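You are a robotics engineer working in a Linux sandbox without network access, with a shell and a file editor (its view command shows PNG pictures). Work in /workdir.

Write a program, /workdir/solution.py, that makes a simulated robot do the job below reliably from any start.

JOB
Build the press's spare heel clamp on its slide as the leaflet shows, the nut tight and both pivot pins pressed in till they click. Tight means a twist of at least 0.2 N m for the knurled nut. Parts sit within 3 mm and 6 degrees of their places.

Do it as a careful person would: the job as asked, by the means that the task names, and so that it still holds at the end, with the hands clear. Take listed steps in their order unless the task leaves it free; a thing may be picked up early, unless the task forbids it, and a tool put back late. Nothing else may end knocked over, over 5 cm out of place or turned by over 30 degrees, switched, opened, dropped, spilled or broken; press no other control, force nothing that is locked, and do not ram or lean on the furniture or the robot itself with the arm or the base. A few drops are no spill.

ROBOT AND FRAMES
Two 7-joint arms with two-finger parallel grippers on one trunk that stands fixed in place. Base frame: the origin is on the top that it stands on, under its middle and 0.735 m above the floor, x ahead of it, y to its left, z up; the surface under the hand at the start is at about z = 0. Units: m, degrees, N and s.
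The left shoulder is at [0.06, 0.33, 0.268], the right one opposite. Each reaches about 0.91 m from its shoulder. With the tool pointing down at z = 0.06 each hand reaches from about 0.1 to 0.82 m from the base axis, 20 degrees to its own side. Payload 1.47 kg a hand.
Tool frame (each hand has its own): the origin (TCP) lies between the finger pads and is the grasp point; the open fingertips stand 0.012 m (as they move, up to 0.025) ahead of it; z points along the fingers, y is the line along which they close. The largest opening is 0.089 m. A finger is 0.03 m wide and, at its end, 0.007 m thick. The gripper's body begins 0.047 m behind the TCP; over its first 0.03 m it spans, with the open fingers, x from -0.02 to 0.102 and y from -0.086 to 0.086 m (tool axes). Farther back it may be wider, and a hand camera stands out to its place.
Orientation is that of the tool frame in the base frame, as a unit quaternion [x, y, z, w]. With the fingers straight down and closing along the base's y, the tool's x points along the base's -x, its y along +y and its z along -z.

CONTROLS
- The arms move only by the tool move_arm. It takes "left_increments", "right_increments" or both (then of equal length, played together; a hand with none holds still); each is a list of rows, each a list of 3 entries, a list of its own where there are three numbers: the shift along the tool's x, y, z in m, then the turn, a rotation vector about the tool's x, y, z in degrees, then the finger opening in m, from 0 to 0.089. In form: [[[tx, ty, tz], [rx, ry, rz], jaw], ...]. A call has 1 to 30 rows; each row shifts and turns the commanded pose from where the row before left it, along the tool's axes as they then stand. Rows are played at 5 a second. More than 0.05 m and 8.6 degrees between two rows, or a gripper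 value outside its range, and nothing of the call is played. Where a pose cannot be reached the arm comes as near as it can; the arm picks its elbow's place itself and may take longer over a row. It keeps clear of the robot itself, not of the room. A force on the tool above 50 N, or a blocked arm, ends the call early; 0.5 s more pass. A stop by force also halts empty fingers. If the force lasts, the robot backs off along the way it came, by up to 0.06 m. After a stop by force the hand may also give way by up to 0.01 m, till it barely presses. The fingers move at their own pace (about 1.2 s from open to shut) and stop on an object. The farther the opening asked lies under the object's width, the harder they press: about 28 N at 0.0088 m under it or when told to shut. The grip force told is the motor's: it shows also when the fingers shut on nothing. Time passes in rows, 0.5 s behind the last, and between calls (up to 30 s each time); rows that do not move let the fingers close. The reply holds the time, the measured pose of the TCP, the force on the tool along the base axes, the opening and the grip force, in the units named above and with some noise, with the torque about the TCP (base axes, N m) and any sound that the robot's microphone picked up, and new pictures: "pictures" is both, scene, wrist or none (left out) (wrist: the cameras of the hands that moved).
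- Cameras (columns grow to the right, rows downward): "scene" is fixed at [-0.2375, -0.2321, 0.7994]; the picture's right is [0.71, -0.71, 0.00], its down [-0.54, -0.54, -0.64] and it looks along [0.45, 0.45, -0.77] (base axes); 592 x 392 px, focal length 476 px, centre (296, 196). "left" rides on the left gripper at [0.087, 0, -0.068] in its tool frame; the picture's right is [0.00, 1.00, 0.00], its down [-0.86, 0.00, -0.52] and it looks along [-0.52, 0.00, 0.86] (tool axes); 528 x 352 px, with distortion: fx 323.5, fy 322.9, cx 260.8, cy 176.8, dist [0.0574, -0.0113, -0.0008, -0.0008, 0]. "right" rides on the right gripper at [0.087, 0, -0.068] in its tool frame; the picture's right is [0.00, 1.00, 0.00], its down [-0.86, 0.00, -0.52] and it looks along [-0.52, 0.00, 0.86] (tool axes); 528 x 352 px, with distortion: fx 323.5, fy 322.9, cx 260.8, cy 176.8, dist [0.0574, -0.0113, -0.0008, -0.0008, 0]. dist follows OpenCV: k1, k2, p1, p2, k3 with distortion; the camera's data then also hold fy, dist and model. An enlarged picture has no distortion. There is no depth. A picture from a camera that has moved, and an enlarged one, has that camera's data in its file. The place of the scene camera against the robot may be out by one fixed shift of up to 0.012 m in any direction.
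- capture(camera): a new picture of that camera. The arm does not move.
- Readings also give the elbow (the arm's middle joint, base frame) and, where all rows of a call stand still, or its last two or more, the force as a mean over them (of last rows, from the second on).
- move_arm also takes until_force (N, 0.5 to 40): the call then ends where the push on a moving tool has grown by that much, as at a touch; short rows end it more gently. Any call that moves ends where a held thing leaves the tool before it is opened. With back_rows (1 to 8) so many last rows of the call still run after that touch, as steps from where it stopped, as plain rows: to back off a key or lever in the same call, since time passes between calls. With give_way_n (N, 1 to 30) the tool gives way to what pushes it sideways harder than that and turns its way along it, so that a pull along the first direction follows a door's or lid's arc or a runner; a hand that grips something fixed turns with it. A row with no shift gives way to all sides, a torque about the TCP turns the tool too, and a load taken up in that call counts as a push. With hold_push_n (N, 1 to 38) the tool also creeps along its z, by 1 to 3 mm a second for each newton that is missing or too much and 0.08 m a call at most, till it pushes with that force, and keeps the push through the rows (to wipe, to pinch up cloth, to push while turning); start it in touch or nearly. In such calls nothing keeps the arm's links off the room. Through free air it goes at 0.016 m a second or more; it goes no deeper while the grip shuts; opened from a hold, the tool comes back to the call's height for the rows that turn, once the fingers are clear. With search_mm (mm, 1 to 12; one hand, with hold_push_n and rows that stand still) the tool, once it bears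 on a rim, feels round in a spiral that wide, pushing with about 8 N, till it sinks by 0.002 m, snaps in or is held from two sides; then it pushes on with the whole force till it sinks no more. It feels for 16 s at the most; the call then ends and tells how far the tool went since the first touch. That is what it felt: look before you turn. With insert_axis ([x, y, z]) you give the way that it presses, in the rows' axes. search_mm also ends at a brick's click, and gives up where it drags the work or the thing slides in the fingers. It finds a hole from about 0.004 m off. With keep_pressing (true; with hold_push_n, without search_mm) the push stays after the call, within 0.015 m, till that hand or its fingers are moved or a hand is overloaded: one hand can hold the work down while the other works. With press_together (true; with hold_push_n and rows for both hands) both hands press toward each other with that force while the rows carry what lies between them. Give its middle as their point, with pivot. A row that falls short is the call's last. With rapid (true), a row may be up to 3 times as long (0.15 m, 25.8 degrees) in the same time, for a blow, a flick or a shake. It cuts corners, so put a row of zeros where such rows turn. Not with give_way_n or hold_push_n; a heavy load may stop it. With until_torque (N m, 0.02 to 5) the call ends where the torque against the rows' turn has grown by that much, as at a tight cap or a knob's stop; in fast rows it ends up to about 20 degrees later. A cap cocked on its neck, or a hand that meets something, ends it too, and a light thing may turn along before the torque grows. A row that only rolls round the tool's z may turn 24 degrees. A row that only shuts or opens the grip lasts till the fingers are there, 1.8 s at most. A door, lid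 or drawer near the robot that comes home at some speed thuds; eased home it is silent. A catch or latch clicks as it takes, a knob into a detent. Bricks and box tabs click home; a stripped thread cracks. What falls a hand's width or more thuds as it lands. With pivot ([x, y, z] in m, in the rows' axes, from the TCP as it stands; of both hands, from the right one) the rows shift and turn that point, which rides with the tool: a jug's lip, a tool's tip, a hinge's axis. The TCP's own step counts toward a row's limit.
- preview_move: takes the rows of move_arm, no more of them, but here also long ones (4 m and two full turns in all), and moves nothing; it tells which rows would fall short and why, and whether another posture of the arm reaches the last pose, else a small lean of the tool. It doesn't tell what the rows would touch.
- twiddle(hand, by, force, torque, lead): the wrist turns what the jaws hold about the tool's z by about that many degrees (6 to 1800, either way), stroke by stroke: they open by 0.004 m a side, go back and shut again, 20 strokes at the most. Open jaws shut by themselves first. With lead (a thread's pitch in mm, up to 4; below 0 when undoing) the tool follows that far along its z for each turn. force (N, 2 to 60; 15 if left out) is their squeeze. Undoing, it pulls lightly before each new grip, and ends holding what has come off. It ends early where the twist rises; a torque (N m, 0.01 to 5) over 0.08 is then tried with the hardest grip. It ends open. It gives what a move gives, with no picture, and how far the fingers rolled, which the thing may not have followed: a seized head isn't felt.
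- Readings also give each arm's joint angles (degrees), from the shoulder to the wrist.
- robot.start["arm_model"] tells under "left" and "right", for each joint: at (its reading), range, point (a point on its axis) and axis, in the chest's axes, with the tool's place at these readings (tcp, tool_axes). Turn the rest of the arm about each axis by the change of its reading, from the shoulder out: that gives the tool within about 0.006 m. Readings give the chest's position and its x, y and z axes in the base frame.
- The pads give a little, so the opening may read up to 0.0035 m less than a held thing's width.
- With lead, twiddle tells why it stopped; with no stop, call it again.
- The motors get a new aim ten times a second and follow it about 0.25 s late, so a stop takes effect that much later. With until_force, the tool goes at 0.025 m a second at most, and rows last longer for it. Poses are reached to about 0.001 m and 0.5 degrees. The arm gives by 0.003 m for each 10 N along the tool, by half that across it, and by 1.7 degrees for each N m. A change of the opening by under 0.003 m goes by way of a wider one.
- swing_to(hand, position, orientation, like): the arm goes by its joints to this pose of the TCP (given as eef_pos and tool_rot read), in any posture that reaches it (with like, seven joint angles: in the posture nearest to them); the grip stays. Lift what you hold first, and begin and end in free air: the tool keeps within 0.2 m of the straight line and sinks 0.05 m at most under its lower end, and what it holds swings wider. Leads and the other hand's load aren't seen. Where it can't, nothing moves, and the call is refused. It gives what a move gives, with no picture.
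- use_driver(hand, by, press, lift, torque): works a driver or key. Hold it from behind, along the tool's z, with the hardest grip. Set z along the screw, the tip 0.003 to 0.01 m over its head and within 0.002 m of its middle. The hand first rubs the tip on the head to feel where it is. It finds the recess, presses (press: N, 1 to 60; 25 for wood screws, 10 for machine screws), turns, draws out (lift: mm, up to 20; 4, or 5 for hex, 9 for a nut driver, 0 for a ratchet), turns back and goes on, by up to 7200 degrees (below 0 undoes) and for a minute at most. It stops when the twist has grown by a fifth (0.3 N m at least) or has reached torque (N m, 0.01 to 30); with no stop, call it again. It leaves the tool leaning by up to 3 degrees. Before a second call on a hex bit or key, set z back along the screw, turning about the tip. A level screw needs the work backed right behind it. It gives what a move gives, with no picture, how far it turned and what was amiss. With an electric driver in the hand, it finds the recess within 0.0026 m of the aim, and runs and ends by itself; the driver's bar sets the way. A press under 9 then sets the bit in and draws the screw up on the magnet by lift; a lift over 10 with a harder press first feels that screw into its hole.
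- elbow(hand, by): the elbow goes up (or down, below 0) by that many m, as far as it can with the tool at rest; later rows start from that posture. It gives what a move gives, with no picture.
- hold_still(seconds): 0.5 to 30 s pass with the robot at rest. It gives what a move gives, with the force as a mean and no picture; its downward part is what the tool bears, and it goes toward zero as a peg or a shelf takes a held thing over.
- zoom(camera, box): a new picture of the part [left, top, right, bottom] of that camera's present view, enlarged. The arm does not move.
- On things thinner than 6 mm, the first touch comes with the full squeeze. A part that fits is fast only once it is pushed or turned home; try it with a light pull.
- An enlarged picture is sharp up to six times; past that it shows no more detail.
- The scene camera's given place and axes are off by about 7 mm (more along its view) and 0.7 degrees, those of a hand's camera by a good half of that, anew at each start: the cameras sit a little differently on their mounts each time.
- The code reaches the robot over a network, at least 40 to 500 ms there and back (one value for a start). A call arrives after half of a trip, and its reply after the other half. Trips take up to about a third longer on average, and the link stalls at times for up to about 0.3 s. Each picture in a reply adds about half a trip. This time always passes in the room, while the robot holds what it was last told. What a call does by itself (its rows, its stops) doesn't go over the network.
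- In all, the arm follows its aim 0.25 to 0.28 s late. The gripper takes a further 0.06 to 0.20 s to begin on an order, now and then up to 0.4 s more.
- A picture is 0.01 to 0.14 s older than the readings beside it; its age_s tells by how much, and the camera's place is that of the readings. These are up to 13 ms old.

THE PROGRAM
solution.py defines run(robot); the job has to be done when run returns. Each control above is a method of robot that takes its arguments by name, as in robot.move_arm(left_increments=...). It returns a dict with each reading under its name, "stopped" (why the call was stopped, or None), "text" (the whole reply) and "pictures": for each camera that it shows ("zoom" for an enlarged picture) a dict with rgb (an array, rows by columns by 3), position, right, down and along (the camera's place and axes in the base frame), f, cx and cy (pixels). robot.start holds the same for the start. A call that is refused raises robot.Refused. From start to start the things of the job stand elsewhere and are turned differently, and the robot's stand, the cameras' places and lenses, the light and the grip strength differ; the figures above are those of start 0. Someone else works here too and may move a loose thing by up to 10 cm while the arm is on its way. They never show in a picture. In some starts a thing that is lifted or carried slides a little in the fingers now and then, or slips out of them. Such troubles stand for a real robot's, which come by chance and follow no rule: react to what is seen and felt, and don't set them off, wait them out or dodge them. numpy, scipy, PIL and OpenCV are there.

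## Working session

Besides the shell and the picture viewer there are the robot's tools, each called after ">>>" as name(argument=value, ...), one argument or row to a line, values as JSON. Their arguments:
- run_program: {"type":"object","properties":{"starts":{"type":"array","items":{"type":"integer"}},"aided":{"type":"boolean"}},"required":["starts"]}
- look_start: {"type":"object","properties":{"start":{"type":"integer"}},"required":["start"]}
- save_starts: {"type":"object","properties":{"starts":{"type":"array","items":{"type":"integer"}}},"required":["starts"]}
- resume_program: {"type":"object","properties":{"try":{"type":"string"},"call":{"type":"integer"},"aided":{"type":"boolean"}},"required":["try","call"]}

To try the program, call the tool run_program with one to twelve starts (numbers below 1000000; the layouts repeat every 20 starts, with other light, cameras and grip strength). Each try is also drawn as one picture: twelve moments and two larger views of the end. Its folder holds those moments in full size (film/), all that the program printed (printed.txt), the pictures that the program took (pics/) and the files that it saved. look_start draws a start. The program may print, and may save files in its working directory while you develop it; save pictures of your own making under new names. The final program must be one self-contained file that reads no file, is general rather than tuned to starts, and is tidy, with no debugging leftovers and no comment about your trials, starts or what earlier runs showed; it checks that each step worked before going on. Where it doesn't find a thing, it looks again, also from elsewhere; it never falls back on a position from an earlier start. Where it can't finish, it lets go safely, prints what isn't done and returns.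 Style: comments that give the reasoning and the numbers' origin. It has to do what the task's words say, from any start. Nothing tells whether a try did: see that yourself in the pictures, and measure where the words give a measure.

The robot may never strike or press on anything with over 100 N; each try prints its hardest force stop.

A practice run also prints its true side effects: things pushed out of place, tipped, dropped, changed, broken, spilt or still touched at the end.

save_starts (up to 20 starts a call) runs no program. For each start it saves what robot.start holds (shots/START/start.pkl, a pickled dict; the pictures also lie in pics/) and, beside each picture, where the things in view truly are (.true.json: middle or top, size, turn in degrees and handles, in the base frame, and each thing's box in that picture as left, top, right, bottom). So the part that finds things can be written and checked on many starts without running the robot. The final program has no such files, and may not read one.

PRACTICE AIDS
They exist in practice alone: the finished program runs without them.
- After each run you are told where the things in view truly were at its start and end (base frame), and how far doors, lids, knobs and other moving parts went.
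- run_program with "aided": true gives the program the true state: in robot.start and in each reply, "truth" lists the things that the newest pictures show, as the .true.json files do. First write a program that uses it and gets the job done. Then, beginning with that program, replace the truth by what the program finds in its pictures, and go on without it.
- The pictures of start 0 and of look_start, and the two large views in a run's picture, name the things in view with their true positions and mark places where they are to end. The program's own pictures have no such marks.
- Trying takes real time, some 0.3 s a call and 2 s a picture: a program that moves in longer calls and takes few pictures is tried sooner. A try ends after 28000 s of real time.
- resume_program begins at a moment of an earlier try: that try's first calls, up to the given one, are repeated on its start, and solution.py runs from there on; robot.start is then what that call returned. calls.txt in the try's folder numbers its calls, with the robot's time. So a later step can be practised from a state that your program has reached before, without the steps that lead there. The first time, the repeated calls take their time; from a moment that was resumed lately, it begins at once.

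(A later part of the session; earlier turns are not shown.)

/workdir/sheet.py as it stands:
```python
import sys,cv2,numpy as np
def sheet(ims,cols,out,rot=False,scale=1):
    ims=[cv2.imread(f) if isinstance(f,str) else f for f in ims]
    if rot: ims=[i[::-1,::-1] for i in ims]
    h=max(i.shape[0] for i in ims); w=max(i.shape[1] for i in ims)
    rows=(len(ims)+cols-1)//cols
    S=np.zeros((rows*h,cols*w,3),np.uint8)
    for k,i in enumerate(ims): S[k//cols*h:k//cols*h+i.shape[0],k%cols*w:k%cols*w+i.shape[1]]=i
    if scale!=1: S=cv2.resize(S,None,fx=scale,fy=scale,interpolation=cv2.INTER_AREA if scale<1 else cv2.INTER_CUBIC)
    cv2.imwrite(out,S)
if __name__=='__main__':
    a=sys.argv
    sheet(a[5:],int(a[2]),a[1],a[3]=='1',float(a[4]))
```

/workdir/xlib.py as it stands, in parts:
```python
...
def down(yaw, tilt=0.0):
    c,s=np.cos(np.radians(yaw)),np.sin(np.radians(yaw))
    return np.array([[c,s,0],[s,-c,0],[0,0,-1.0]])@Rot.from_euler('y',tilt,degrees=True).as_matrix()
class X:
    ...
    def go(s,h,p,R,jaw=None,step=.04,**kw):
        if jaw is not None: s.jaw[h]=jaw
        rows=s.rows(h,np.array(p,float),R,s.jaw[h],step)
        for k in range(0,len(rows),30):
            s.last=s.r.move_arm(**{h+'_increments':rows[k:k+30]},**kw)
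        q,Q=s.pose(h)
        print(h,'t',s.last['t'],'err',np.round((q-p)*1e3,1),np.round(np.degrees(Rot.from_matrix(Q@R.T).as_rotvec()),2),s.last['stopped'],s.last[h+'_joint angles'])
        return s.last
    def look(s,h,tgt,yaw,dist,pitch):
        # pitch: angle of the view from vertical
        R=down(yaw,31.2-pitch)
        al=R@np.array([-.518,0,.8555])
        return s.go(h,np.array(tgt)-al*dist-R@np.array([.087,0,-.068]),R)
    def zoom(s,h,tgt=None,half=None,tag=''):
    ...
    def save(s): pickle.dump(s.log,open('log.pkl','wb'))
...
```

View /workdir/pics/a.png

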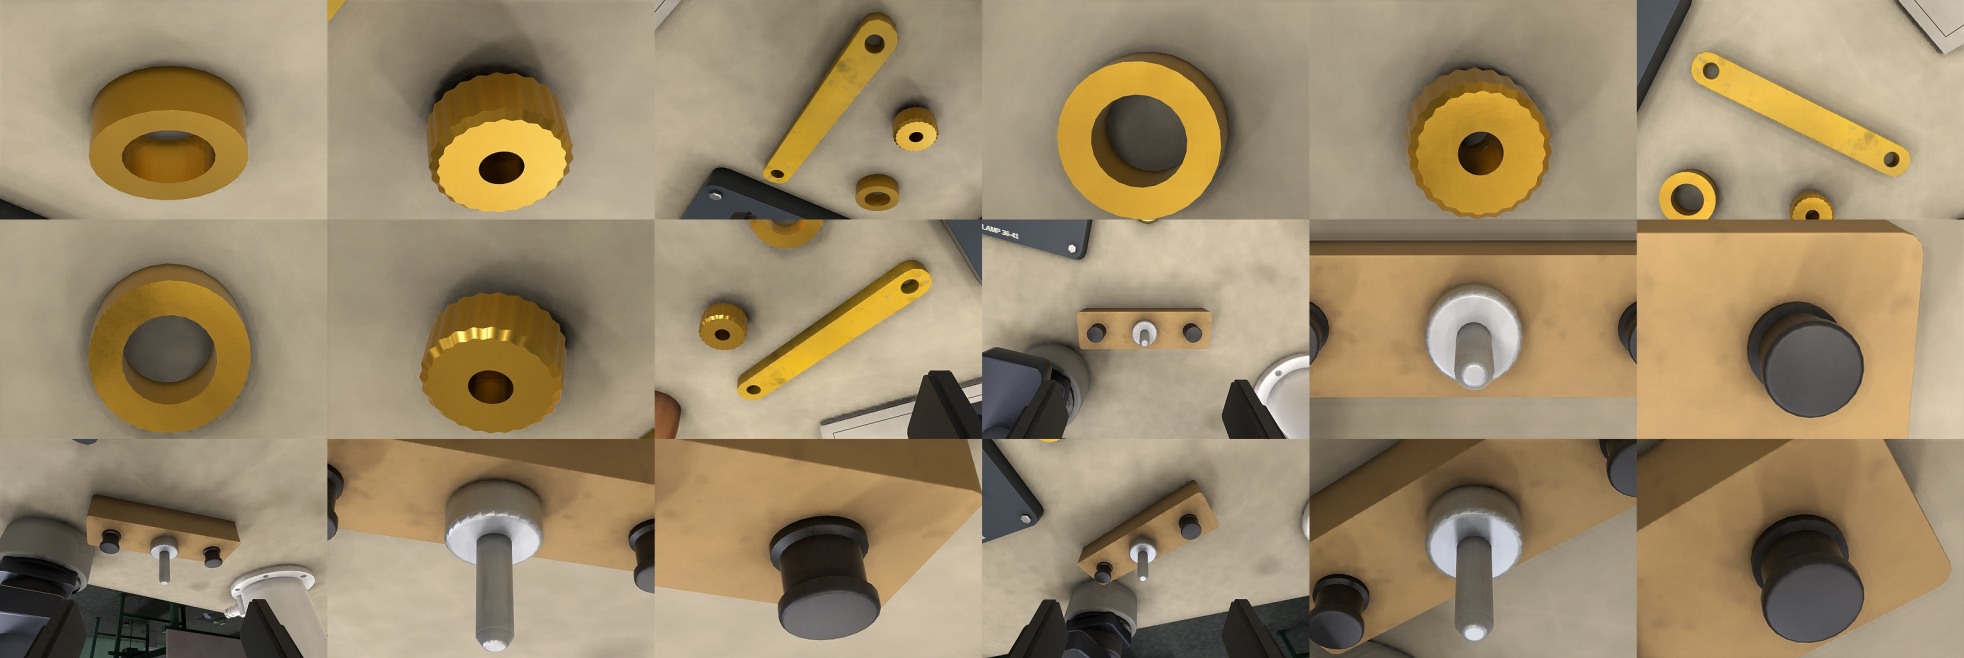

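View /workdir/pics/b.png

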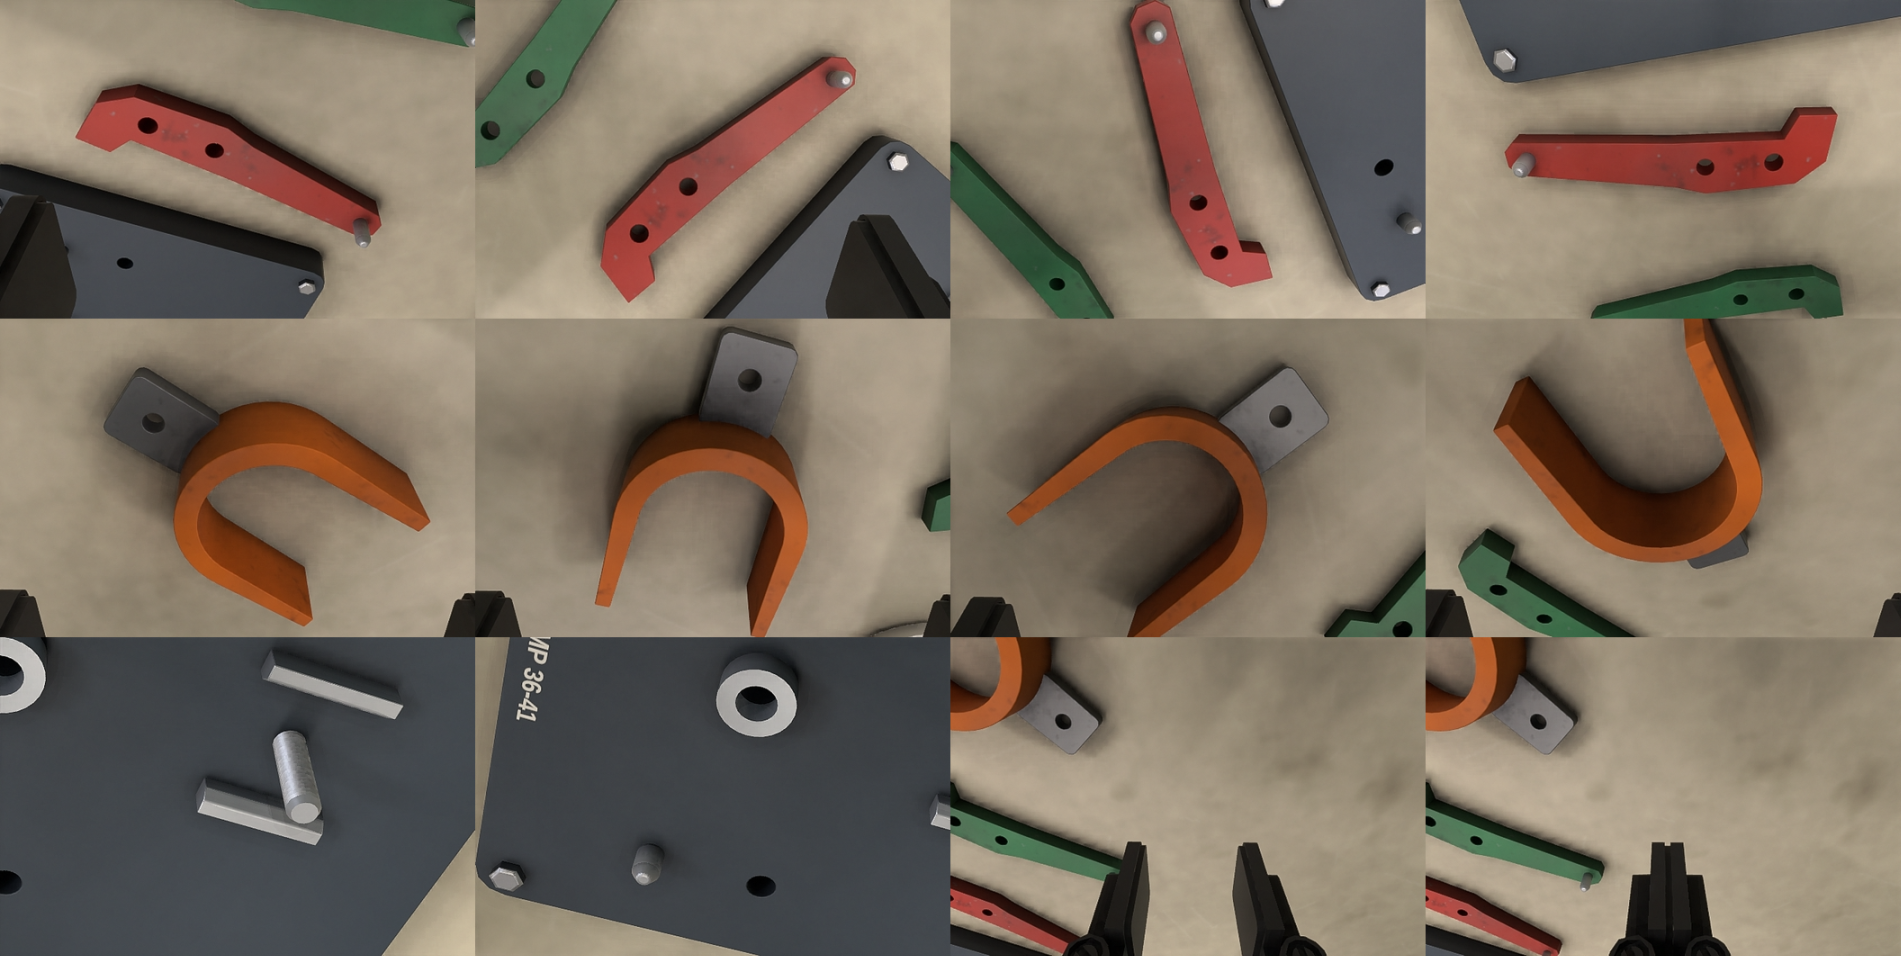

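```bash
mkdir -p /workdir/src; cd /workdir; cat > src/a_geom.py <<'E'
import itertools

import cv2
import numpy as np
from scipy.spatial.transform import Rotation


# ---------------------------------------------------------------- poses

def pose(at=(0, 0, 0), turn=(0, 0, 0)):
    """4 x 4 pose from a position and a rotation vector."""
    T = np.eye(4)
    T[:3, :3] = cv2.Rodrigues(np.radians(np.asarray(turn, float)))[0]
    T[:3, 3] = at
    return T


def flat(x=0.0, y=0.0, z=0.0, yaw=0.0):
    return pose((x, y, z), (0, 0, yaw))


def downward(x=0.0, y=0.0, z=0.0, yaw=0.0):
    """Tool pose with the fingers straight down and the camera's side toward yaw."""
    return flat(x, y, z, yaw) @ np.diag([1.0, -1.0, -1.0, 1.0])


def inv(T):
    return np.linalg.inv(T)


def carry(T, points):
    return np.asarray(points, float) @ T[:3, :3].T + T[:3, 3]


def turn_of(T):
    return Rotation.from_matrix(T[:3, :3]).as_rotvec(degrees=True)


def yaw_of(T):
    return np.degrees(np.arctan2(T[1, 0] - T[0, 1], T[0, 0] + T[1, 1]))


def tilt_of(T):
    return np.degrees(np.arccos(np.clip(T[2, 2], -1, 1)))


def wrap(angle):
    return (angle + 180) % 360 - 180


def norm(v):
    return np.linalg.norm(v, axis=-1)


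def unit(v):
    return v / np.maximum(norm(v), 1e-9)[..., None]


def arc(x, y, r, start, end, count):
    a = np.radians(np.linspace(start, end, count))
    return np.c_[x + r * np.cos(a), y + r * np.sin(a)]


def rounded(x0, x1, y0, y1, r):
    """Outline of a rectangle with round corners."""
    return np.vstack([arc(x1 - r, y1 - r, r, 0, 90, 7), arc(x0 + r, y1 - r, r, 90, 180, 7),
                      arc(x0 + r, y0 + r, r, 180, 270, 7), arc(x1 - r, y0 + r, r, 270, 360, 7)])
E
cat > m1.py <<'E'
exec(open('src/a_geom.py').read())
import pickle
from sheet import sheet
from scipy.optimize import least_squares
L=pickle.load(open('runs/005_start0/log.pkl','rb'))
def cam(l):
    p=l['pic']; T=np.eye(4); T[:3,:3]=Rotation.from_matrix(np.c_[p['right'],p['down'],p['along']]).as_matrix(); T[:3,3]=p['position']*1e3; return T
def tool(l):
    h=l['hand']; T=np.eye(4); T[:3,:3]=Rotation.from_quat(l['read'][h+'_tool_rot']).as_matrix(); T[:3,3]=np.array(l['read'][h+'_eef_pos'])*1e3; return T
def proj(l,P,D=np.eye(4),fs=1):
    q=carry(inv(cam(l)@D),P); p=l['pic']; return q[...,:2]/q[...,2:]*p['f']*fs+[p['cx'],p['cy']]
def hit(l,uv,z,D=np.eye(4)):
    p=l['pic']; C=cam(l)@D; d=np.c_[(np.atleast_2d(uv)-[p['cx'],p['cy']])/p['f'],np.ones(len(np.atleast_2d(uv)))]@C[:3,:3].T
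    return C[:3,3]+d*((z-C[2,3])/d[:,2:])
def rect(l,T,hx,hy,s,D=np.eye(4),grid=10):
    X,Y=np.meshgrid(np.arange(-hx*s,hx*s+1)/s,-np.arange(-hy*s,hy*s+1)/s)
    uv=proj(l,carry(T,np.stack([X,Y,0*X],-1)),D).astype(np.float32)-.5
    im=cv2.remap(l['pic']['rgb'][...,::-1].copy(),uv[...,0],uv[...,1],cv2.INTER_CUBIC)
    if grid:
        g=(np.abs(X/grid-np.round(X/grid))<1e-6)|(np.abs(Y/grid-np.round(Y/grid))<1e-6)
        im[g]=im[g]*.7+np.array([255,255,0])*.3
        im[(X==0)|(Y==0)]=(255,0,255)
    return im
if __name__=='__main__':
    M=np.array([np.r_[(inv(tool(l))@cam(l))[:3,3],(inv(tool(l))@cam(l))[:3,2],(inv(tool(l))@cam(l))[:3,0]] for l in L]); print(M.mean(0).round(4),M.std(0).round(4))
    sheet([rect(L[i],flat(255,70,14,-15),110,110,3) for i in (3,12)],2,'pics/a.png')
E
python3 m1.py
```

```text
[ 8.64936e+01 -9.50000e-03 -6.76585e+01 -5.17000e-01  1.00000e-04
  8.56000e-01 -0.00000e+00  1.00000e+00 -1.00000e-04] [0.2811 0.3198 0.6695 0.0013 0.001  0.0008 0.0008 0.     0.001 ]
```

View /workdir/pics/a.png

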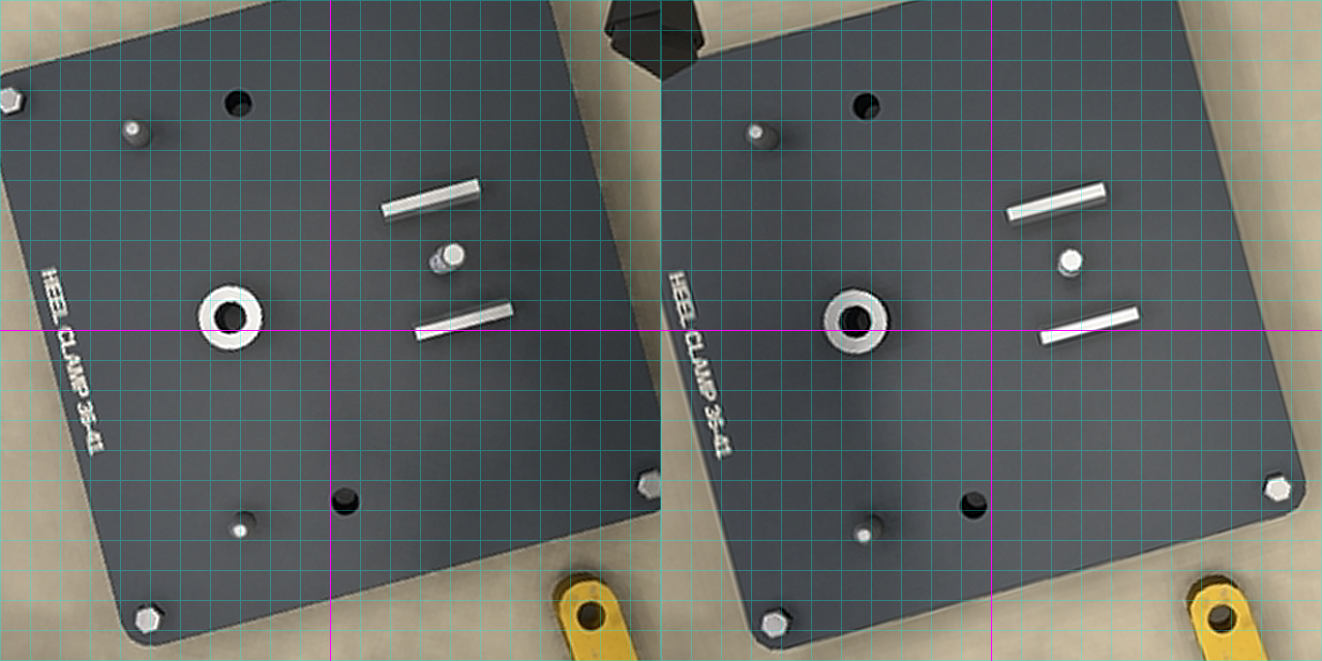

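```bash
cd /workdir; cat > t.py <<'E'
from m1 import *
np.set_printoptions(suppress=True,linewidth=200)
for h in ('left','right'):
    M=np.array([np.r_[(inv(tool(l))@cam(l))[:3,3],(inv(tool(l))@cam(l))[:3,2],(inv(tool(l))@cam(l))[:3,0]] for l in L if l['hand']==h]); print(M.mean(0).round(4),M.std(0).round(4))
for i in range(6):
    d=pickle.load(open(f'shots/{i}/start.pkl','rb'))
    for h in ('left','right'):
        l=dict(hand=h,read=d,pic=d['pictures'][h]); M=inv(tool(l))@cam(l); p=l['pic']; print(i,h,M[:3,3].round(1),M[:3,2].round(3),M[:3,0].round(3),p['f'],p['fy'],p['cx'],p['cy'],p['dist'],p['rgb'].shape)
print([(inv(tool(l))@cam(l))[:3,3].round(1).tolist() for l in L[::3]])
E
python3 t.py
```

```text
[ 86.6618  -0.0238 -68.5093  -0.5169   0.0001   0.856    0.0001   1.      -0.0001] [0.2171 0.2619 0.2025 0.0013 0.001  0.0008 0.0008 0.     0.001 ]
[ 86.3987  -0.0014 -67.1786  -0.517    0.0001   0.856   -0.0001   1.      -0.0001] [0.2684 0.348  0.1982 0.0013 0.0011 0.0008 0.0008 0.     0.0011]
0 left [ 86.9  -0.2 -68.4] [-0.518 -0.     0.856] [0.001 1.    0.001] 323.5 322.9 260.8 176.8 [ 0.0574 -0.0113 -0.0008 -0.0008  0.    ] (352, 528, 3)
0 right [ 87.1  -0.2 -67. ] [-0.518 -0.001  0.855] [-0.001  1.     0.001] 323.5 322.9 260.8 176.8 [ 0.0574 -0.0113 -0.0008 -0.0008  0.    ] (352, 528, 3)
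1 left [ 86.4   0.  -68.6] [-0.517  0.     0.856] [0.001 1.    0.   ] 323.5 322.9 260.8 176.8 [ 0.0574 -0.0113 -0.0008 -0.0008  0.    ] (352, 528, 3)
1 right [ 87.1  -0.2 -66.9] [-0.517 -0.     0.856] [0.001 1.    0.001] 323.5 322.9 260.8 176.8 [ 0.0574 -0.0113 -0.0008 -0.0008  0.    ] (352, 528, 3)
2 left [ 87.1   0.6 -68.4] [-0.516 -0.001  0.856] [-0.  1.  0.] 323.5 322.9 260.8 176.8 [ 0.0574 -0.0113 -0.0008 -0.0008  0.    ] (352, 528, 3)
2 right [ 86.9  -0.5 -66.7] [-0.517  0.001  0.856] [ 0.001  1.    -0.   ] 323.5 322.9 260.8 176.8 [ 0.0574 -0.0113 -0.0008 -0.0008  0.    ] (352, 528, 3)
3 left [ 86.3   0.1 -69. ] [-0.516 -0.001  0.857] [-0.001  1.     0.   ] 323.5 322.9 260.8 176.8 [ 0.0574 -0.0113 -0.0008 -0.0008  0.    ] (352, 528, 3)
3 right [ 86.2   0.7 -66.8] [-0.516 -0.001  0.857] [-0.001  1.     0.   ] 323.5 322.9 260.8 176.8 [ 0.0574 -0.0113 -0.0008 -0.0008  0.    ] (352, 528, 3)
4 left [ 86.2   0.  -68.7] [-0.517 -0.001  0.856] [-0.001  1.     0.   ] 323.5 322.9 260.8 176.8 [ 0.0574 -0.0113 -0.0008 -0.0008  0.    ] (352, 528, 3)
4 right [ 86.5   0.4 -67. ] [-0.516 -0.001  0.856] [-0.001  1.     0.   ] 323.5 322.9 260.8 176.8 [ 0.0574 -0.0113 -0.0008 -0.0008  0.    ] (352, 528, 3)
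5 left [ 86.6   0.1 -68.3] [-0.518 -0.     0.856] [0. 1. 0.] 323.5 322.9 260.8 176.8 [ 0.0574 -0.0113 -0.0008 -0.0008  0.    ] (352, 528, 3)
5 right [ 86.6   0.7 -67.1] [-0.518 -0.     0.856] [0. 1. 0.] 323.5 322.9 260.8 176.8 [ 0.0574 -0.0113 -0.0008 -0.0008  0.    ] (352, 528, 3)
[[86.8, -0.4, -66.9], [86.1, -0.5, -66.8], [86.6, -0.2, -67.3], [86.0, -0.0, -67.2], [86.1, 0.0, -67.3], [86.3, 0.4, -66.9], [86.7, 0.4, -66.9], [86.6, 0.5, -67.3], [86.0, -0.4, -67.3], [86.6, -0.4, -67.3], [86.3, 0.1, -67.3], [86.5, -0.1, -67.4], [86.4, 0.5, -67.3], [86.9, 0.3, -68.7], [86.8, -0.1, -68.6], [86.6, -0.2, -68.2], [86.6, 0.2, -68.8], [86.4, 0.1, -68.4], [86.5, 0.0, -68.5], [86.9, -0.2, -68.4], [86.6, -0.2, -68.7]]
```

```bash
cd /workdir; cat > src/b_solid.py <<'E'
# ---------------------------------------------------------------- shapes

class Solid:
    """A part as a union of upright prisms and turned bodies, less its bores.

    It gives the edges that a camera should see and tells what it hides."""

    CELLS = 5  # raster cells per mm in the inside test of a prism

    def __init__(self, spacing):
        self.spacing = spacing
        self.prisms, self.bodies, self.bores = [], [], []
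        self.points, self.tangents = np.zeros((0, 3)), np.zeros((0, 3))

    def _add_edge(self, outline, z, spacing):
        loop = np.vstack([outline, outline[:1]])
        steps = np.diff(loop, axis=0)
        run = np.r_[0, np.cumsum(norm(steps))]
        count = max(8, int(run[-1] / spacing))
        at = (np.arange(count) + 0.5) * run[-1] / count
        k = np.searchsorted(run, at) - 1
        along = unit(steps[k])
        xy = loop[k] + along * (at - run[k])[:, None]
        self.points = np.vstack([self.points, np.c_[xy, np.full(count, z)]])
        self.tangents = np.vstack([self.tangents, np.c_[along, np.zeros(count)]])

    def _add_circle(self, x, y, r, z):
        self._add_edge(arc(x, y, r, 0, 358, 180), z, min(self.spacing, r / 3))

    def prism(self, outline, z0, z1):
        outline = np.asarray(outline, float)
        corner = outline.min(0) - 1
        cells = (outline - corner) * self.CELLS
        raster = np.zeros(np.ceil(cells.max(0)[::-1] + self.CELLS).astype(int), np.uint8)
        cv2.fillPoly(raster, [np.round(cells).astype(np.int32)], 1)
        self.prisms.append((outline, z0, z1, corner, cv2.erode(raster, None) > 0))
        self._add_edge(outline, z1, self.spacing)
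        self._add_edge(outline, z0, 2.5 * self.spacing)  # a foot blurs into its shadow: fewer samples
        return self

    def body(self, x, y, profile, faint=()):
        """Turned body from (radius, z) pairs, z rising; `faint` lists the corners that show no edge."""
        self.bodies.append((np.array([x, y], float), np.array(profile, float)))
        for k, (r, z) in enumerate(profile):
            if k not in faint:
                self._add_circle(x, y, r, z)
        return self

    def bore(self, x, y, r, z0, z1):
        self.bores.append((np.array([x, y], float), r, z0, z1))
        self._add_circle(x, y, r, z1)
        return self

    def contains(self, points):
        xy, z = points[..., :2], points[..., 2]
        inside = np.zeros(z.shape, bool)
        for _, z0, z1, corner, raster in self.prisms:
            level = (z > z0) & (z < z1)
            cell = np.clip(np.round((xy[level] - corner) * self.CELLS).astype(int), 0, np.array(raster.shape[::-1]) - 1)
            inside[level] |= raster[cell[:, 1], cell[:, 0]]
        for centre, profile in self.bodies:
            level = (z > profile[0, 1]) & (z < profile[-1, 1])
            inside[level] |= norm(xy[level] - centre) < np.interp(z[level], profile[:, 1], profile[:, 0]) - 0.15
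        for centre, r, z0, z1 in self.bores:
            inside[inside] = (norm(xy[inside] - centre) > r + 0.15) | (z[inside] < z0) | (z[inside] > z1)
        return inside

    def hides(self, points, eye):
        """Which of the points this solid hides from the eye (all in its own frame)."""
        steps = np.r_[0.5, 1, 1.7, np.arange(2.5, 20, 1.5), np.arange(20, 80, 3.0)]
        return self.contains(points[:, None] + unit(eye - points)[:, None] * steps[:, None]).any(1)

    def edges(self, eye):
        """Points and tangents of the edges in sight of the eye, with the turned bodies' flanks."""
        points, tangents = [self.points], [self.tangents]
        for centre, profile in self.bodies:
            to_eye = eye[:2] - centre
            for (r0, z0), (r1, z1) in zip(profile[:-1], profile[1:]):
                if r0 != r1 or z1 - z0 < 3 or norm(to_eye) < 2 * r0:
                    continue
                z = np.arange(z0 + 1, z1 - 0.5, min(self.spacing, 1.5))
                for side in (-1, 1):
                    a = np.arctan2(to_eye[1], to_eye[0]) + side * np.arccos(r0 / norm(to_eye))
                    xy = centre + r0 * np.array([np.cos(a), np.sin(a)])
                    points.append(np.c_[np.tile(xy, (len(z), 1)), z])
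                    tangents.append(np.tile([0.0, 0.0, 1.0], (len(z), 1)))
        points, tangents = np.vstack(points), np.vstack(tangents)
        seen = ~self.hides(points, eye)
        return points[seen], tangents[seen]
E
cat > m2.py <<'E'
from m1 import *
exec(open('src/b_solid.py').read())
np.set_printoptions(suppress=True,linewidth=200,precision=2)
def search(rgb,uv,n,reach):
    k=np.arange(-np.ceil(reach)-2,np.ceil(reach)+2.1,.5); t=np.c_[-n[:,1],n[:,0]]
    img=np.sqrt(rgb.astype(np.float32)+4)*16
    prof=0
    for s in (-1.2,0,1.2):
        q=(uv[:,None]+n[:,None]*k[:,None]+t[:,None]*s-.5).astype(np.float32)
        prof=prof+cv2.remap(img,q[...,0],q[...,1],cv2.INTER_LINEAR,borderMode=cv2.BORDER_REPLICATE)/3
    g=norm(prof[:,4:]-prof[:,:-4]); k=k[2:-2]
    pk=np.zeros_like(g,bool); pk[:,1:-1]=(g[:,1:-1]>=g[:,2:])&(g[:,1:-1]>g[:,:-2])
    sc=np.sqrt(g)*pk*np.exp(-(k/reach)**2); b=np.clip(sc.argmax(1),1,len(k)-2); i=np.arange(len(b))
    a,m,c=g[i,b-1],g[i,b],g[i,b+1]
    return k[b]+np.clip(.25*(a-c)/np.minimum(a-2*m+c,-1e-6),-.5,.5), m*pk[i,b]
class Fixed(Solid):
    # sample counts must not change with the dimensions
    counts={}
    def _add_edge(self,outline,z,spacing):
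        self.k=getattr(self,'k',0)+1
        run=norm(np.diff(np.vstack([outline,outline[:1]]),axis=0)).sum()
        c=Fixed.counts.setdefault(self.k,max(8,int(run/spacing)))
        Solid._add_edge(self,outline,z,run/(c+.5))
    def all(self,eye):
        P,T=[self.points],[self.tangents]
        for centre,profile in self.bodies:
            e=eye[:2]-centre
            for (r0,z0),(r1,z1) in zip(profile[:-1],profile[1:]):
                if r0!=r1: continue
                z=z0+(z1-z0)*np.linspace(.15,.85,8)
                for side in (-1,1):
                    a=np.arctan2(e[1],e[0])+side*np.arccos(min(1,r0/norm(e)))
                    P.append(np.c_[np.tile(centre+r0*np.array([np.cos(a),np.sin(a)]),(8,1)),z]); T.append(np.tile([0,0,1.],(8,1)))
        return np.vstack(P),np.vstack(T)
def measure(build,dims,place,views,reaches,out=None,frozen=(),cols=3,scale=1,show=None):
    """dims: dict; build(dims)->Fixed ; place(dims,l)->(T, D, fs)"""
    Fixed.counts={}; names=[k for k in dims if k not in frozen]; dims=dict(dims)
    def uvs(d):
        S=build(d); o=[]
        for l in views:
            T,D,fs=place(d,l); eye=(inv(T)@cam(l)@D)[:3,3]; P,Tn=S.all(eye); o.append((proj(l,carry(T,P),D,fs),proj(l,carry(T,P+Tn*.1),D,fs),P,eye))
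        return S,o
    for reach in reaches:
        S,base=uvs(dims); obs=[]
        for l,(uv,uv2,P,eye) in zip(views,base):
            t=unit(uv2-uv); n=np.c_[t[:,1],-t[:,0]]; h,w=l['pic']['rgb'].shape[:2]
            ok=~S.hides(P,eye)&(uv>3).all(1)&(uv<[w-3,h-3]).all(1)
            ppm=l['pic']['f']/norm(eye-P.mean(0))
            off,g=search(l['pic']['rgb'],uv,n,max(2,reach*ppm)); obs.append((ok&(g>8),n,off,ppm,ok,g))
        r=np.concatenate([o[2][o[0]]/o[3] for o in obs]); w0=np.concatenate([np.minimum(o[5][o[0]]/40,1) for o in obs]); J=[]
        for k in names:
            d=dict(dims); d[k]+=.01
            J.append(np.concatenate([(((a[0]-b[0])*o[1]).sum(1)/o[3])[o[0]] for a,b,o in zip(uvs(d)[1],base,obs)])/.01)
        J=np.array(J).T; x=np.zeros(len(names))
        for s in np.linspace(1,.25,8)*reach:
            w=w0/(1+((r-J@x)/s)**2)**2; x=np.linalg.solve(J.T@(J*w[:,None])+.05*np.eye(len(x)),J.T@(w*r))
        for k,v in zip(names,x): dims[k]+=v
    print('med res',np.median(abs(r)).round(3),[round(float(np.median(abs(o[2][o[0]]/o[3]))),2) for o in obs]); print({k:round(float(v),2) for k,v in dims.items()})
    if out:
        ims=[]
        for l,(uv,*_),o in zip(views,base,obs):
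            im=l['pic']['rgb'][...,::-1].copy()
            for p,good in zip(uv[o[4]],(o[0]&(abs(o[2])<1))[o[4]]): cv2.circle(im,tuple(((p-.5)*16).astype(int)),14,(0,255,0) if good else (255,0,255),-1,cv2.LINE_AA,4)
            ims.append(im)
        sheet([ims[i] for i in show] if show else ims,cols,out,scale=scale)
    return dims
def plate(d):
    H=d['H']; S=Fixed(4).prism(rounded(d['x0'],d['x1'],-d['w'],d['w'],10),d['z0'],H)
    S.body(0,0,[(d['br'],H),(d['br'],d['bh'])]).bore(0,0,d['bi'],0,d['bh'])
    S.body(d['sx'],0,[(d['sr'],H),(d['sr'],d['sh']-2),(d['st'],d['sh'])],faint=(1,))
    for s in (-1,1):
        S.bore(d['hx'],s*d['hy'],d['hr'],0,H)
        S.body(d['dx'],s*d['dy'],[(d['dr'],H),(d['dr'],d['dh']-3),(d['dt'],d['dh'])],faint=(1,))
        S.prism([(d['r0'],s*d['ri']),(d['r1'],s*d['ri']),(d['r1'],s*d['ro']),(d['r0'],s*d['ro'])],H,d['rh'])
        for x in (d['b0'],d['b1']): S.body(x,s*d['by'],[(d['bb'],H),(d['bb'],d['bz'])],faint=(0,))
    return S
def fix(d,h): return pose([d[h[0]+'c'+k] for k in '012'],[d[h[0]+'c'+k]*.25 for k in '345'])
if __name__=='__main__':
    d=dict(X=222,Y=82,A=0,tx=0,ty=0,fs=0,z0=0,H=14,x0=-62,x1=131,w=99,br=10,bh=22,bi=5.3,sx=73,sr=4,sh=40,st=3,hx=21,hy=69,hr=4.3,dx=-14,dy=67.5,dr=4,dh=25,dt=2,r0=58,r1=91,ri=18.5,ro=23,rh=20,b0=-52,b1=121,by=89.5,bb=4.5,bz=16)
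    d.update({h+'c'+k:0 for h in 'lr' for k in '012345'})
    V=[l for l in L if l['tag']=='plate']; big=[l for l in V if l['box'][2]-l['box'][0]>500]
    pl=lambda d,l:(pose([d['X'],d['Y'],0],[d['tx'],d['ty'],d['A']]),fix(d,l['hand']),1+d['fs']/100)
    free=['X','Y','A','x0','x1','w']+[k for k in d if k[1:2]=='c']
    d=measure(plate,d,pl,big,[8,8,5,4,3],frozen=[k for k in d if k not in free])
    d=measure(plate,d,pl,V,[2.5,2,2,1.5,1,1,.7,.7],'pics/a.png',frozen=('tx','ty','fs'),show=[6,7,8,15,16,17]); 
    pickle.dump(d,open('plate.pkl','wb'))
    d=measure(plate,d,pl,V,[.7,.7,.7])
E
time python3 m2.py
```

```text
med res 0.507 [0.39, 0.55, 0.74, 0.39, 0.67, 0.66, 0.29, 0.36, 1.2, 0.39, 0.5]
{'X': 218.76, 'Y': 84.6, 'A': 0.53, 'tx': 0.0, 'ty': 0.0, 'fs': 0.0, 'z0': 0.0, 'H': 14.0, 'x0': -62.56, 'x1': 130.98, 'w': 99.84, 'br': 10.0, 'bh': 22.0, 'bi': 5.3, 'sx': 73.0, 'sr': 4.0, 'sh': 40.0, 'st': 3.0, 'hx': 21.0, 'hy': 69.0, 'hr': 4.3, 'dx': -14.0, 'dy': 67.5, 'dr': 4.0, 'dh': 25.0, 'dt': 2.0, 'r0': 58.0, 'r1': 91.0, 'ri': 18.5, 'ro': 23.0, 'rh': 20.0, 'b0': -52.0, 'b1': 121.0, 'by': 89.5, 'bb': 4.5, 'bz': 16.0, 'lc0': -4.17, 'lc1': -5.69, 'lc2': -2.04, 'lc3': 0.75, 'lc4': 0.97, 'lc5': -3.85, 'rc0': -1.81, 'rc1': -6.5, 'rc2': -2.1, 'rc3': 0.07, 'rc4': 0.96, 'rc5': -1.66}
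med res 0.132 [0.13, 0.1, 0.2, 0.11, 0.06, 0.1, 0.09, 0.06, 0.09, 0.09, 0.14, 0.15, 0.06, 0.12, 0.1, 0.16, 0.11, 0.11, 0.19, 0.08, 0.08, 0.11, 0.2, 0.42, 0.48]
{'X': 221.21, 'Y': 84.02, 'A': -0.12, 'tx': 0.0, 'ty': 0.0, 'fs': 0.0, 'z0': -0.58, 'H': 17.38, 'x0': -59.78, 'x1': 123.77, 'w': 94.71, 'br': 9.63, 'bh': 25.2, 'bi': 4.95, 'sx': 68.67, 'sr': 3.72, 'sh': 42.67, 'st': 2.89, 'hx': 19.32, 'hy': 65.76, 'hr': 4.18, 'dx': -13.64, 'dy': 63.8, 'dr': 3.81, 'dh': 27.88, 'dt': 1.83, 'r0': 54.17, 'r1': 85.09, 'ri': 18.04, 'ro': 21.79, 'rh': 24.14, 'b0': -50.56, 'b1': 113.97, 'by': 85.12, 'bb': 3.76, 'bz': 20.04, 'lc0': -2.23, 'lc1': -2.52, 'lc2': 8.9, 'lc3': 1.34, 'lc4': -0.54, 'lc5': -1.51, 'rc0': -0.69, 'rc1': -4.72, 'rc2': 8.09, 'rc3': 0.38, 'rc4': 0.17, 'rc5': 0.66}
med res 0.131 [0.11, 0.1, 0.19, 0.11, 0.06, 0.1, 0.09, 0.08, 0.08, 0.1, 0.13, 0.15, 0.07, 0.13, 0.1, 0.14, 0.1, 0.1, 0.19, 0.07, 0.08, 0.13, 0.2, 0.42, 0.47]
{'X': 221.19, 'Y': 84.05, 'A': -0.13, 'tx': -0.01, 'ty': -0.11, 'fs': -0.12, 'z0': -0.9, 'H': 17.4, 'x0': -59.96, 'x1': 123.9, 'w': 94.89, 'br': 9.65, 'bh': 25.22, 'bi': 4.96, 'sx': 68.82, 'sr': 3.73, 'sh': 42.6, 'st': 2.9, 'hx': 19.35, 'hy': 65.88, 'hr': 4.18, 'dx': -13.67, 'dy': 63.92, 'dr': 3.83, 'dh': 27.94, 'dt': 1.83, 'r0': 54.28, 'r1': 85.23, 'ri': 18.08, 'ro': 21.84, 'rh': 24.04, 'b0': -50.68, 'b1': 114.18, 'by': 85.29, 'bb': 3.77, 'bz': 20.0, 'lc0': -2.03, 'lc1': -2.38, 'lc2': 8.65, 'lc3': 1.47, 'lc4': -0.71, 'lc5': -1.49, 'rc0': -0.73, 'rc1': -4.76, 'rc2': 7.86, 'rc3': 0.34, 'rc4': 0.21, 'rc5': 0.7}
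real	0m26.488s
user	0m27.881s
sys	0m0.254s
```

View /workdir/pics/a.png

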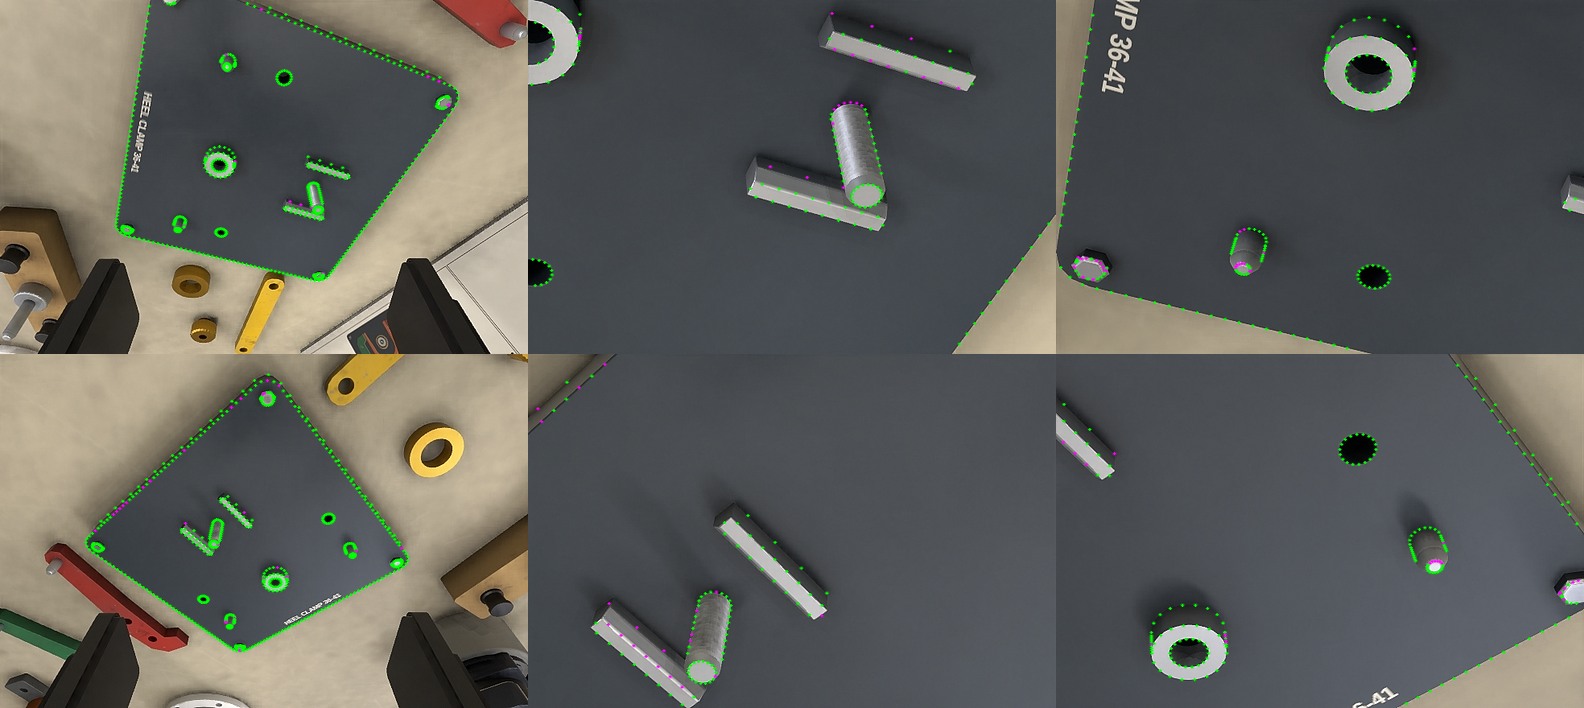

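```bash
cd /workdir; cat xlib.py > solution.py; cat >> solution.py <<'E'
def run(robot):
    np.set_printoptions(linewidth=250,suppress=True)
    x=X(robot)
    x.go('left',[.3,.6,.3],down(180))
    x.go('right',[.33,0,.33],down(180))
    for C,yaw,pitch,d in (([.25,.08,.012],170,25,.42),([.25,.0,.012],150,25,.35),([.25,.16,.012],150,25,.35),([.25,.08,.012],110,30,.17),([.22,.08,.012],60,20,.17),([.32,.0,.012],50,25,.38),([.2,.16,.012],50,25,.38),([.25,.08,.012],0,10,.45),([.25,.08,.012],-20,40,.35),([.24,.08,.012],-60,25,.18),([.25,.08,.012],0,30,.22)):
        x.look('right',C,yaw,d,pitch); x.last=robot.hold_still(seconds=.5); r=x.zoom('right',tag='plate')
    for tag,p,z,w in (('ring',[.233,-.069],.026,.06),('nut',[.265,-.142],.032,.05),('last',[.102,-.1],.075,.03),('pivot',[.116,-.15],.058,.04)):
        yaw=0 if tag!='last' else 15
        x.go('right',p+[.13],down(yaw),w); x.zoom('right',tag='pre'+tag)
        x.go('right',p+[z],down(yaw),w,step=.02); x.zoom('right',tag='at'+tag)
        x.last=robot.move_arm(right_increments=[[[0,0,0],[0,0,0],0]]); print(tag,x.last['right_width'],x.last['right_finger_force'],x.last['right_wrist_force'])
        x.go('right',p+[z+.05],down(yaw),0,step=.01); x.zoom('right',p+[z+.05-.04],.028,'held'+tag)
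        x.go('right',p+[z],down(yaw),0,step=.01,until_force=10); print(x.last['text'][-350:] if tag=='pivot' else '')
        x.last=robot.move_arm(right_increments=[[[0,0,0],[0,0,0],w]])
        x.go('right',p+[.13],down(yaw),w)
    for j in (.089,.06,.036,.02,0):
        x.go('right',[.36,-.26,.035],down(90),j); x.last=robot.hold_still(seconds=1)
        x.last=robot.move_arm(right_increments=[[[0,0,.001],[0,0,0],j]]*28,until_force=3); print('touch',j,x.last['right_eef_pos'],x.last['right_wrist_force'],x.last['stopped'])
    x.go('right',[.36,-.26,.15],down(90))
    x.go('right',[.3,-.0,.15],down(90))
    p0,R0=x.pose('right'); o=[];J=[]
    for st in [.15]*20+[-.15]*20:
        x.last=robot.move_arm(right_increments=[[[st/1e3,0,0],[0,0,0],0]])
        o.append(R0.T@(x.pose('right')[0]-p0)*1e3); J.append(x.last['right_joint angles'])
    print(np.round(np.array(o).T*10).astype(int)); print(np.round((np.array(J)-J[0]).T*10).astype(int))
    x.save()
E
```

```text
(no output)
```

>>> run_program(
  starts=[0],
)

```text
start 0: the program ran to its end; ended at 198 s after 132 calls; force stops 0; side effects: wt heel was pushed out of place; picture: runs/006_start0/film.png
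truly, at the start (base frame, m): height ring middle [0.233, -0.069, 0.006], turned 167.0 degrees; last pin middle [0.102, -0.1, 0.038], turned -165.0 degrees; heel band middle [0.219, 0.454, 0.018], turned -105.0 degrees; clamp arm middle [0.28, 0.231, 0.014], turned -98.0 degrees; clamp arm middle [0.273, 0.337, 0.014], turned -88.0 degrees; tie bar middle [0.315, -0.106, 0.005], turned -86.0 degrees; knurled nut middle [0.265, -0.142, 0.009], turned -143.0 degrees; pivot pin middle [0.089, -0.049, 0.024], turned -165.0 degrees; pivot pin middle [0.116, -0.15, 0.024], turned -165.0 degrees; heel clamp leaflet middle [0.537, 0.016, 0.133], turned -105.0 degrees
truly, at the end (base frame, m): height ring middle [0.233, -0.07, 0.006], turned 166.0 degrees; last pin middle [0.103, -0.1, 0.038], turned -167.0 degrees; heel band middle [0.219, 0.454, 0.018], turned -105.0 degrees; clamp arm middle [0.28, 0.231, 0.014], turned -98.0 degrees; clamp arm middle [0.273, 0.337, 0.014], turned -88.0 degrees; tie bar middle [0.315, -0.106, 0.005], turned -86.0 degrees; knurled nut middle [0.265, -0.141, 0.009], turned -143.0 degrees; pivot pin middle [0.089, -0.051, 0.024], turned -165.0 degrees; pivot pin middle [0.203, -0.133, 0.009], turned -79.0 degrees; heel clamp leaflet middle [0.537, 0.016, 0.133], turned -105.0 degrees; pin block middle [0.102, -0.101, 0.014], turned -75.0 degrees; cedar heel block middle [0.352, -0.303, 0.025], turned -14.0 degrees
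] [0.   0.16 0.  ] None [93.4, -77.0, -87.8, 154.3, -82.2, 79.4, -22.9]
touch 0.036 [0.3611, -0.2588, 0.0245] [-0.7, 0.6, 1.3] stopped in row 14 (right hand): the force on the tool changed by as much as was asked; the commanded pose now lies on the row's line, as far along as the tool got
right t 139.8 err [-0.7 -0.4 -1.3] [-0.   -0.32 -0.16] None [92.8, -76.6, -88.1, 154.8, -82.8, 78.5, -22.8]
touch 0.02 [0.3595, -0.2603, 0.0252] [0.4, 0.5, 0.8] stopped in row 11 (right hand): the force on the tool changed by as much as was asked; the commanded pose now lies on the row's line, as far along as the tool got
right t 146.2 err [-0.5  0.4  0.1] [-0.   -0.32 -0.16] None [92.9, -76.1, -87.8, 154.8, -82.4, 78.3, -22.8]
touch 0 [0.3605, -0.2598, 0.0242] [0.6, -0.4, 0.4] stopped in row 13 (right hand): the force on the tool changed by as much as was asked; the commanded pose now lies on the row's line, as far along as the tool got
right t 153.5 err [-2.1 -0.5  0.1] [-0.16  0.49 -0.08] None [91.4, -75.1, -65.1, 149.4, -60.9, 89.4, -26.0]
right t 156.2 err [0.9 1.8 2.3] [ 0.08 -0.08 -0.08] None [144.6, -52.8, -78.4, 132.0, -54.6, 73.4, 5.3]
[[ -3  -9  -9  -8  -8  -8  -8  -8  -8  -7  -7  -7  -7   1   1   1  -1  -1   1   1  -9  -7  -7  -8  -8  -8  -7  -8  -8 -15 -15 -15 -15 -16 -16 -16 -12 -13 -20 -20]
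 [ -2   6   6  23  22  22  22  22  22  21  21  21  21  13  13  13  14  14  12  14  20  20  20  20  20  20  20  20  20  12  14  14  14  14  13  13  29  28  19  20]
 [ 13  11  11  13  12  12  12  12  12  23  23  23  23  12  12  12  23  23  14  24  23  14  14  14  14  14  14  14  14  15  15  26  25  16  17  17  26  26  17  17]]
[[ 0 -2 -2 -1 -1 -1 -1 -1 -1 -1 -1 -1 -1  0  0  0  1  1  0  1 -1 -1 -1 -1 -1 -1 -1 -1 -1 -3 -3 -3 -3 -3 -3 -3 -3 -3 -5 -5]
 [ 0  0  0  0  0  0  0  0  0  0  0  0  0  1  1  1  1  1  1  1  1  1  1  1  1  1  1  1  1  1  1  1  1  2  2  2  2  2  1  1]
 [ 0  0  0 -2 -2 -2 -2 -2 -2 -4 -3 -3 -3 -2 -2 -2 -4 -4 -3 -4 -4 -2 -2 -2 -2 -2 -2 -2 -2 -1 -1 -3 -3 -1 -1 -1 -4 -4 -1 -1]
 [ 0  0  0 -2 -2 -2 -2 -2 -2 -1 -1 -1 -1 -2 -2 -2 -2 -1 -2 -2 -1 -2 -2 -2 -2 -2 -2 -2 -2  1  0  1  1  0  1  0 -1  0  1  1]
 [ 0  0  0 -1 -1 -1 -1 -1 -1 -2 -2 -2 -2  0  0  0 -1 -1  0 -1 -1  0  0  0  0  0  0  0  0  0  0 -1 -1  0  0  0 -1 -1  0  0]
 [ 0  0  0  0  0  0  0  0  0 -1 -1 -1 -1  0  0  0 -2 -2 -1 -2 -2 -1 -1 -1 -1 -1 -1 -1 -1 -1 -1 -3 -3 -2 -2 -2 -3 -3 -2 -2]
 [ 0 -1 -1 -3 -3 -3 -3 -3 -3 -2 -2 -2 -2 -2 -2 -2 -1 -1 -2 -2 -3 -3 -3 -3 -3 -3 -3 -3 -3 -3 -3 -2 -2 -3 -3 -3 -4 -4 -4 -4]]
```

```bash
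cd /workdir; sed -n 14,200p runs/006_start0/printed.txt | grep -v '^right t.*None' | head -24| cut -c1-260; python3 -c "
import pickle;from sheet import *
L=pickle.load(open('runs/006_start0/log.pkl','rb'))
sheet([l['pic']['rgb'][...,::-1] for k in ('at','he') for l in L if l['tag'][:2]==k],4,'pics/a.png',scale=.85)
"
```

```text
ring 0.035 28.0 [-0.2, -0.8, 0.4]

nut 0.0273 27.9 [0.2, 0.0, 0.2]

last 0.01 27.5 [-0.7, -0.2, -0.4]
right t 92.6 err [-0.2 -0.2 -0.1] [-0.08 -0.24  0.06] stopped in row 8 (right hand): the held thing left the tool; the commanded pose is now the measured one [60.0, -45.6, 22.7, 169.8, 19.4, 55.0, 49.9]
right t 95.5 err [ 0.4  0.3 21.3] [-0.08 -0.24  0.06] stopped in row 4 (right hand): the force on the tool changed by as much as was asked; the commanded pose now lies on the row's line, as far along as the tool got [60.1, -40.2, 24.7, 172.4, 21.3, 47.2, 49.6]

pivot 0.0179 27.8 [-0.1, -0.6, 0.6]
right t 110.5 err [-0.8  0.4 23.7] [-0.23  0.11  0.11] stopped in row 4 (right hand): the force on the tool changed by as much as was asked; the commanded pose now lies on the row's line, as far along as the tool got [102.4, -61.3, -43.9, 179.5, -43.6, 61.9, 1
84, -0.5552, 0.443]
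right joints allow a turn about the tool's z of: [80.0, -300.0]
chest position: [0.0001, 0.0001, 0.2679]
chest axes: [[1.0, 0.0, 0.0], [0.0, 1.0, 0.0], [0.0, 0.0, 1.0]]
stopped in row 4 (right hand): the force on the tool changed by as much as was asked; the commanded pose now lies on the row's line, as far along as the tool got
touch 0.089 [0.3601, -0.2602, 0.0125] [0.4, 0.0, 0.8] stopped in row 22 (right hand): the force on the tool changed by as much as was asked; the commanded pose now lies on the row's line, as far along as the tool got
touch 0.06 [0.3599, -0.2605, 0.0212] [0.0, -0.7, 0.2] stopped in row 16 (right hand): the force on the tool changed by as much as was asked; the commanded pose now lies on the row's line, as far along as the tool got
touch 0.036 [0.3611, -0.2588, 0.0245] [-0.7, 0.6, 1.3] stopped in row 14 (right hand): the force on the tool changed by as much as was asked; the commanded pose now lies on the row's line, as far along as the tool got
touch 0.02 [0.3595, -0.2603, 0.0252] [0.4, 0.5, 0.8] stopped in row 11 (right hand): the force on the tool changed by as much as was asked; the commanded pose now lies on the row's line, as far along as the tool got
touch 0 [0.3605, -0.2598, 0.0242] [0.6, -0.4, 0.4] stopped in row 13 (right hand): the force on the tool changed by as much as was asked; the commanded pose now lies on the row's line, as far along as the tool got
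[[ -3  -9  -9  -8  -8  -8  -8  -8  -8  -7  -7  -7  -7   1   1   1  -1  -1   1   1  -9  -7  -7  -8  -8  -8  -7  -8  -8 -15 -15 -15 -15 -16 -16 -16 -12 -13 -20 -20]
 [ -2   6   6  23  22  22  22  22  22  21  21  21  21  13  13  13  14  14  12  14  20  20  20  20  20  20  20  20  20  12  14  14  14  14  13  13  29  28  19  20]
 [ 13  11  11  13  12  12  12  12  12  23  23  23  23  12  12  12  23  23  14  24  23  14  14  14  14  14  14  14  14  15  15  26  25  16  17  17  26  26  17  17]]
[[ 0 -2 -2 -1 -1 -1 -1 -1 -1 -1 -1 -1 -1  0  0  0  1  1  0  1 -1 -1 -1 -1 -1 -1 -1 -1 -1 -3 -3 -3 -3 -3 -3 -3 -3 -3 -5 -5]
```

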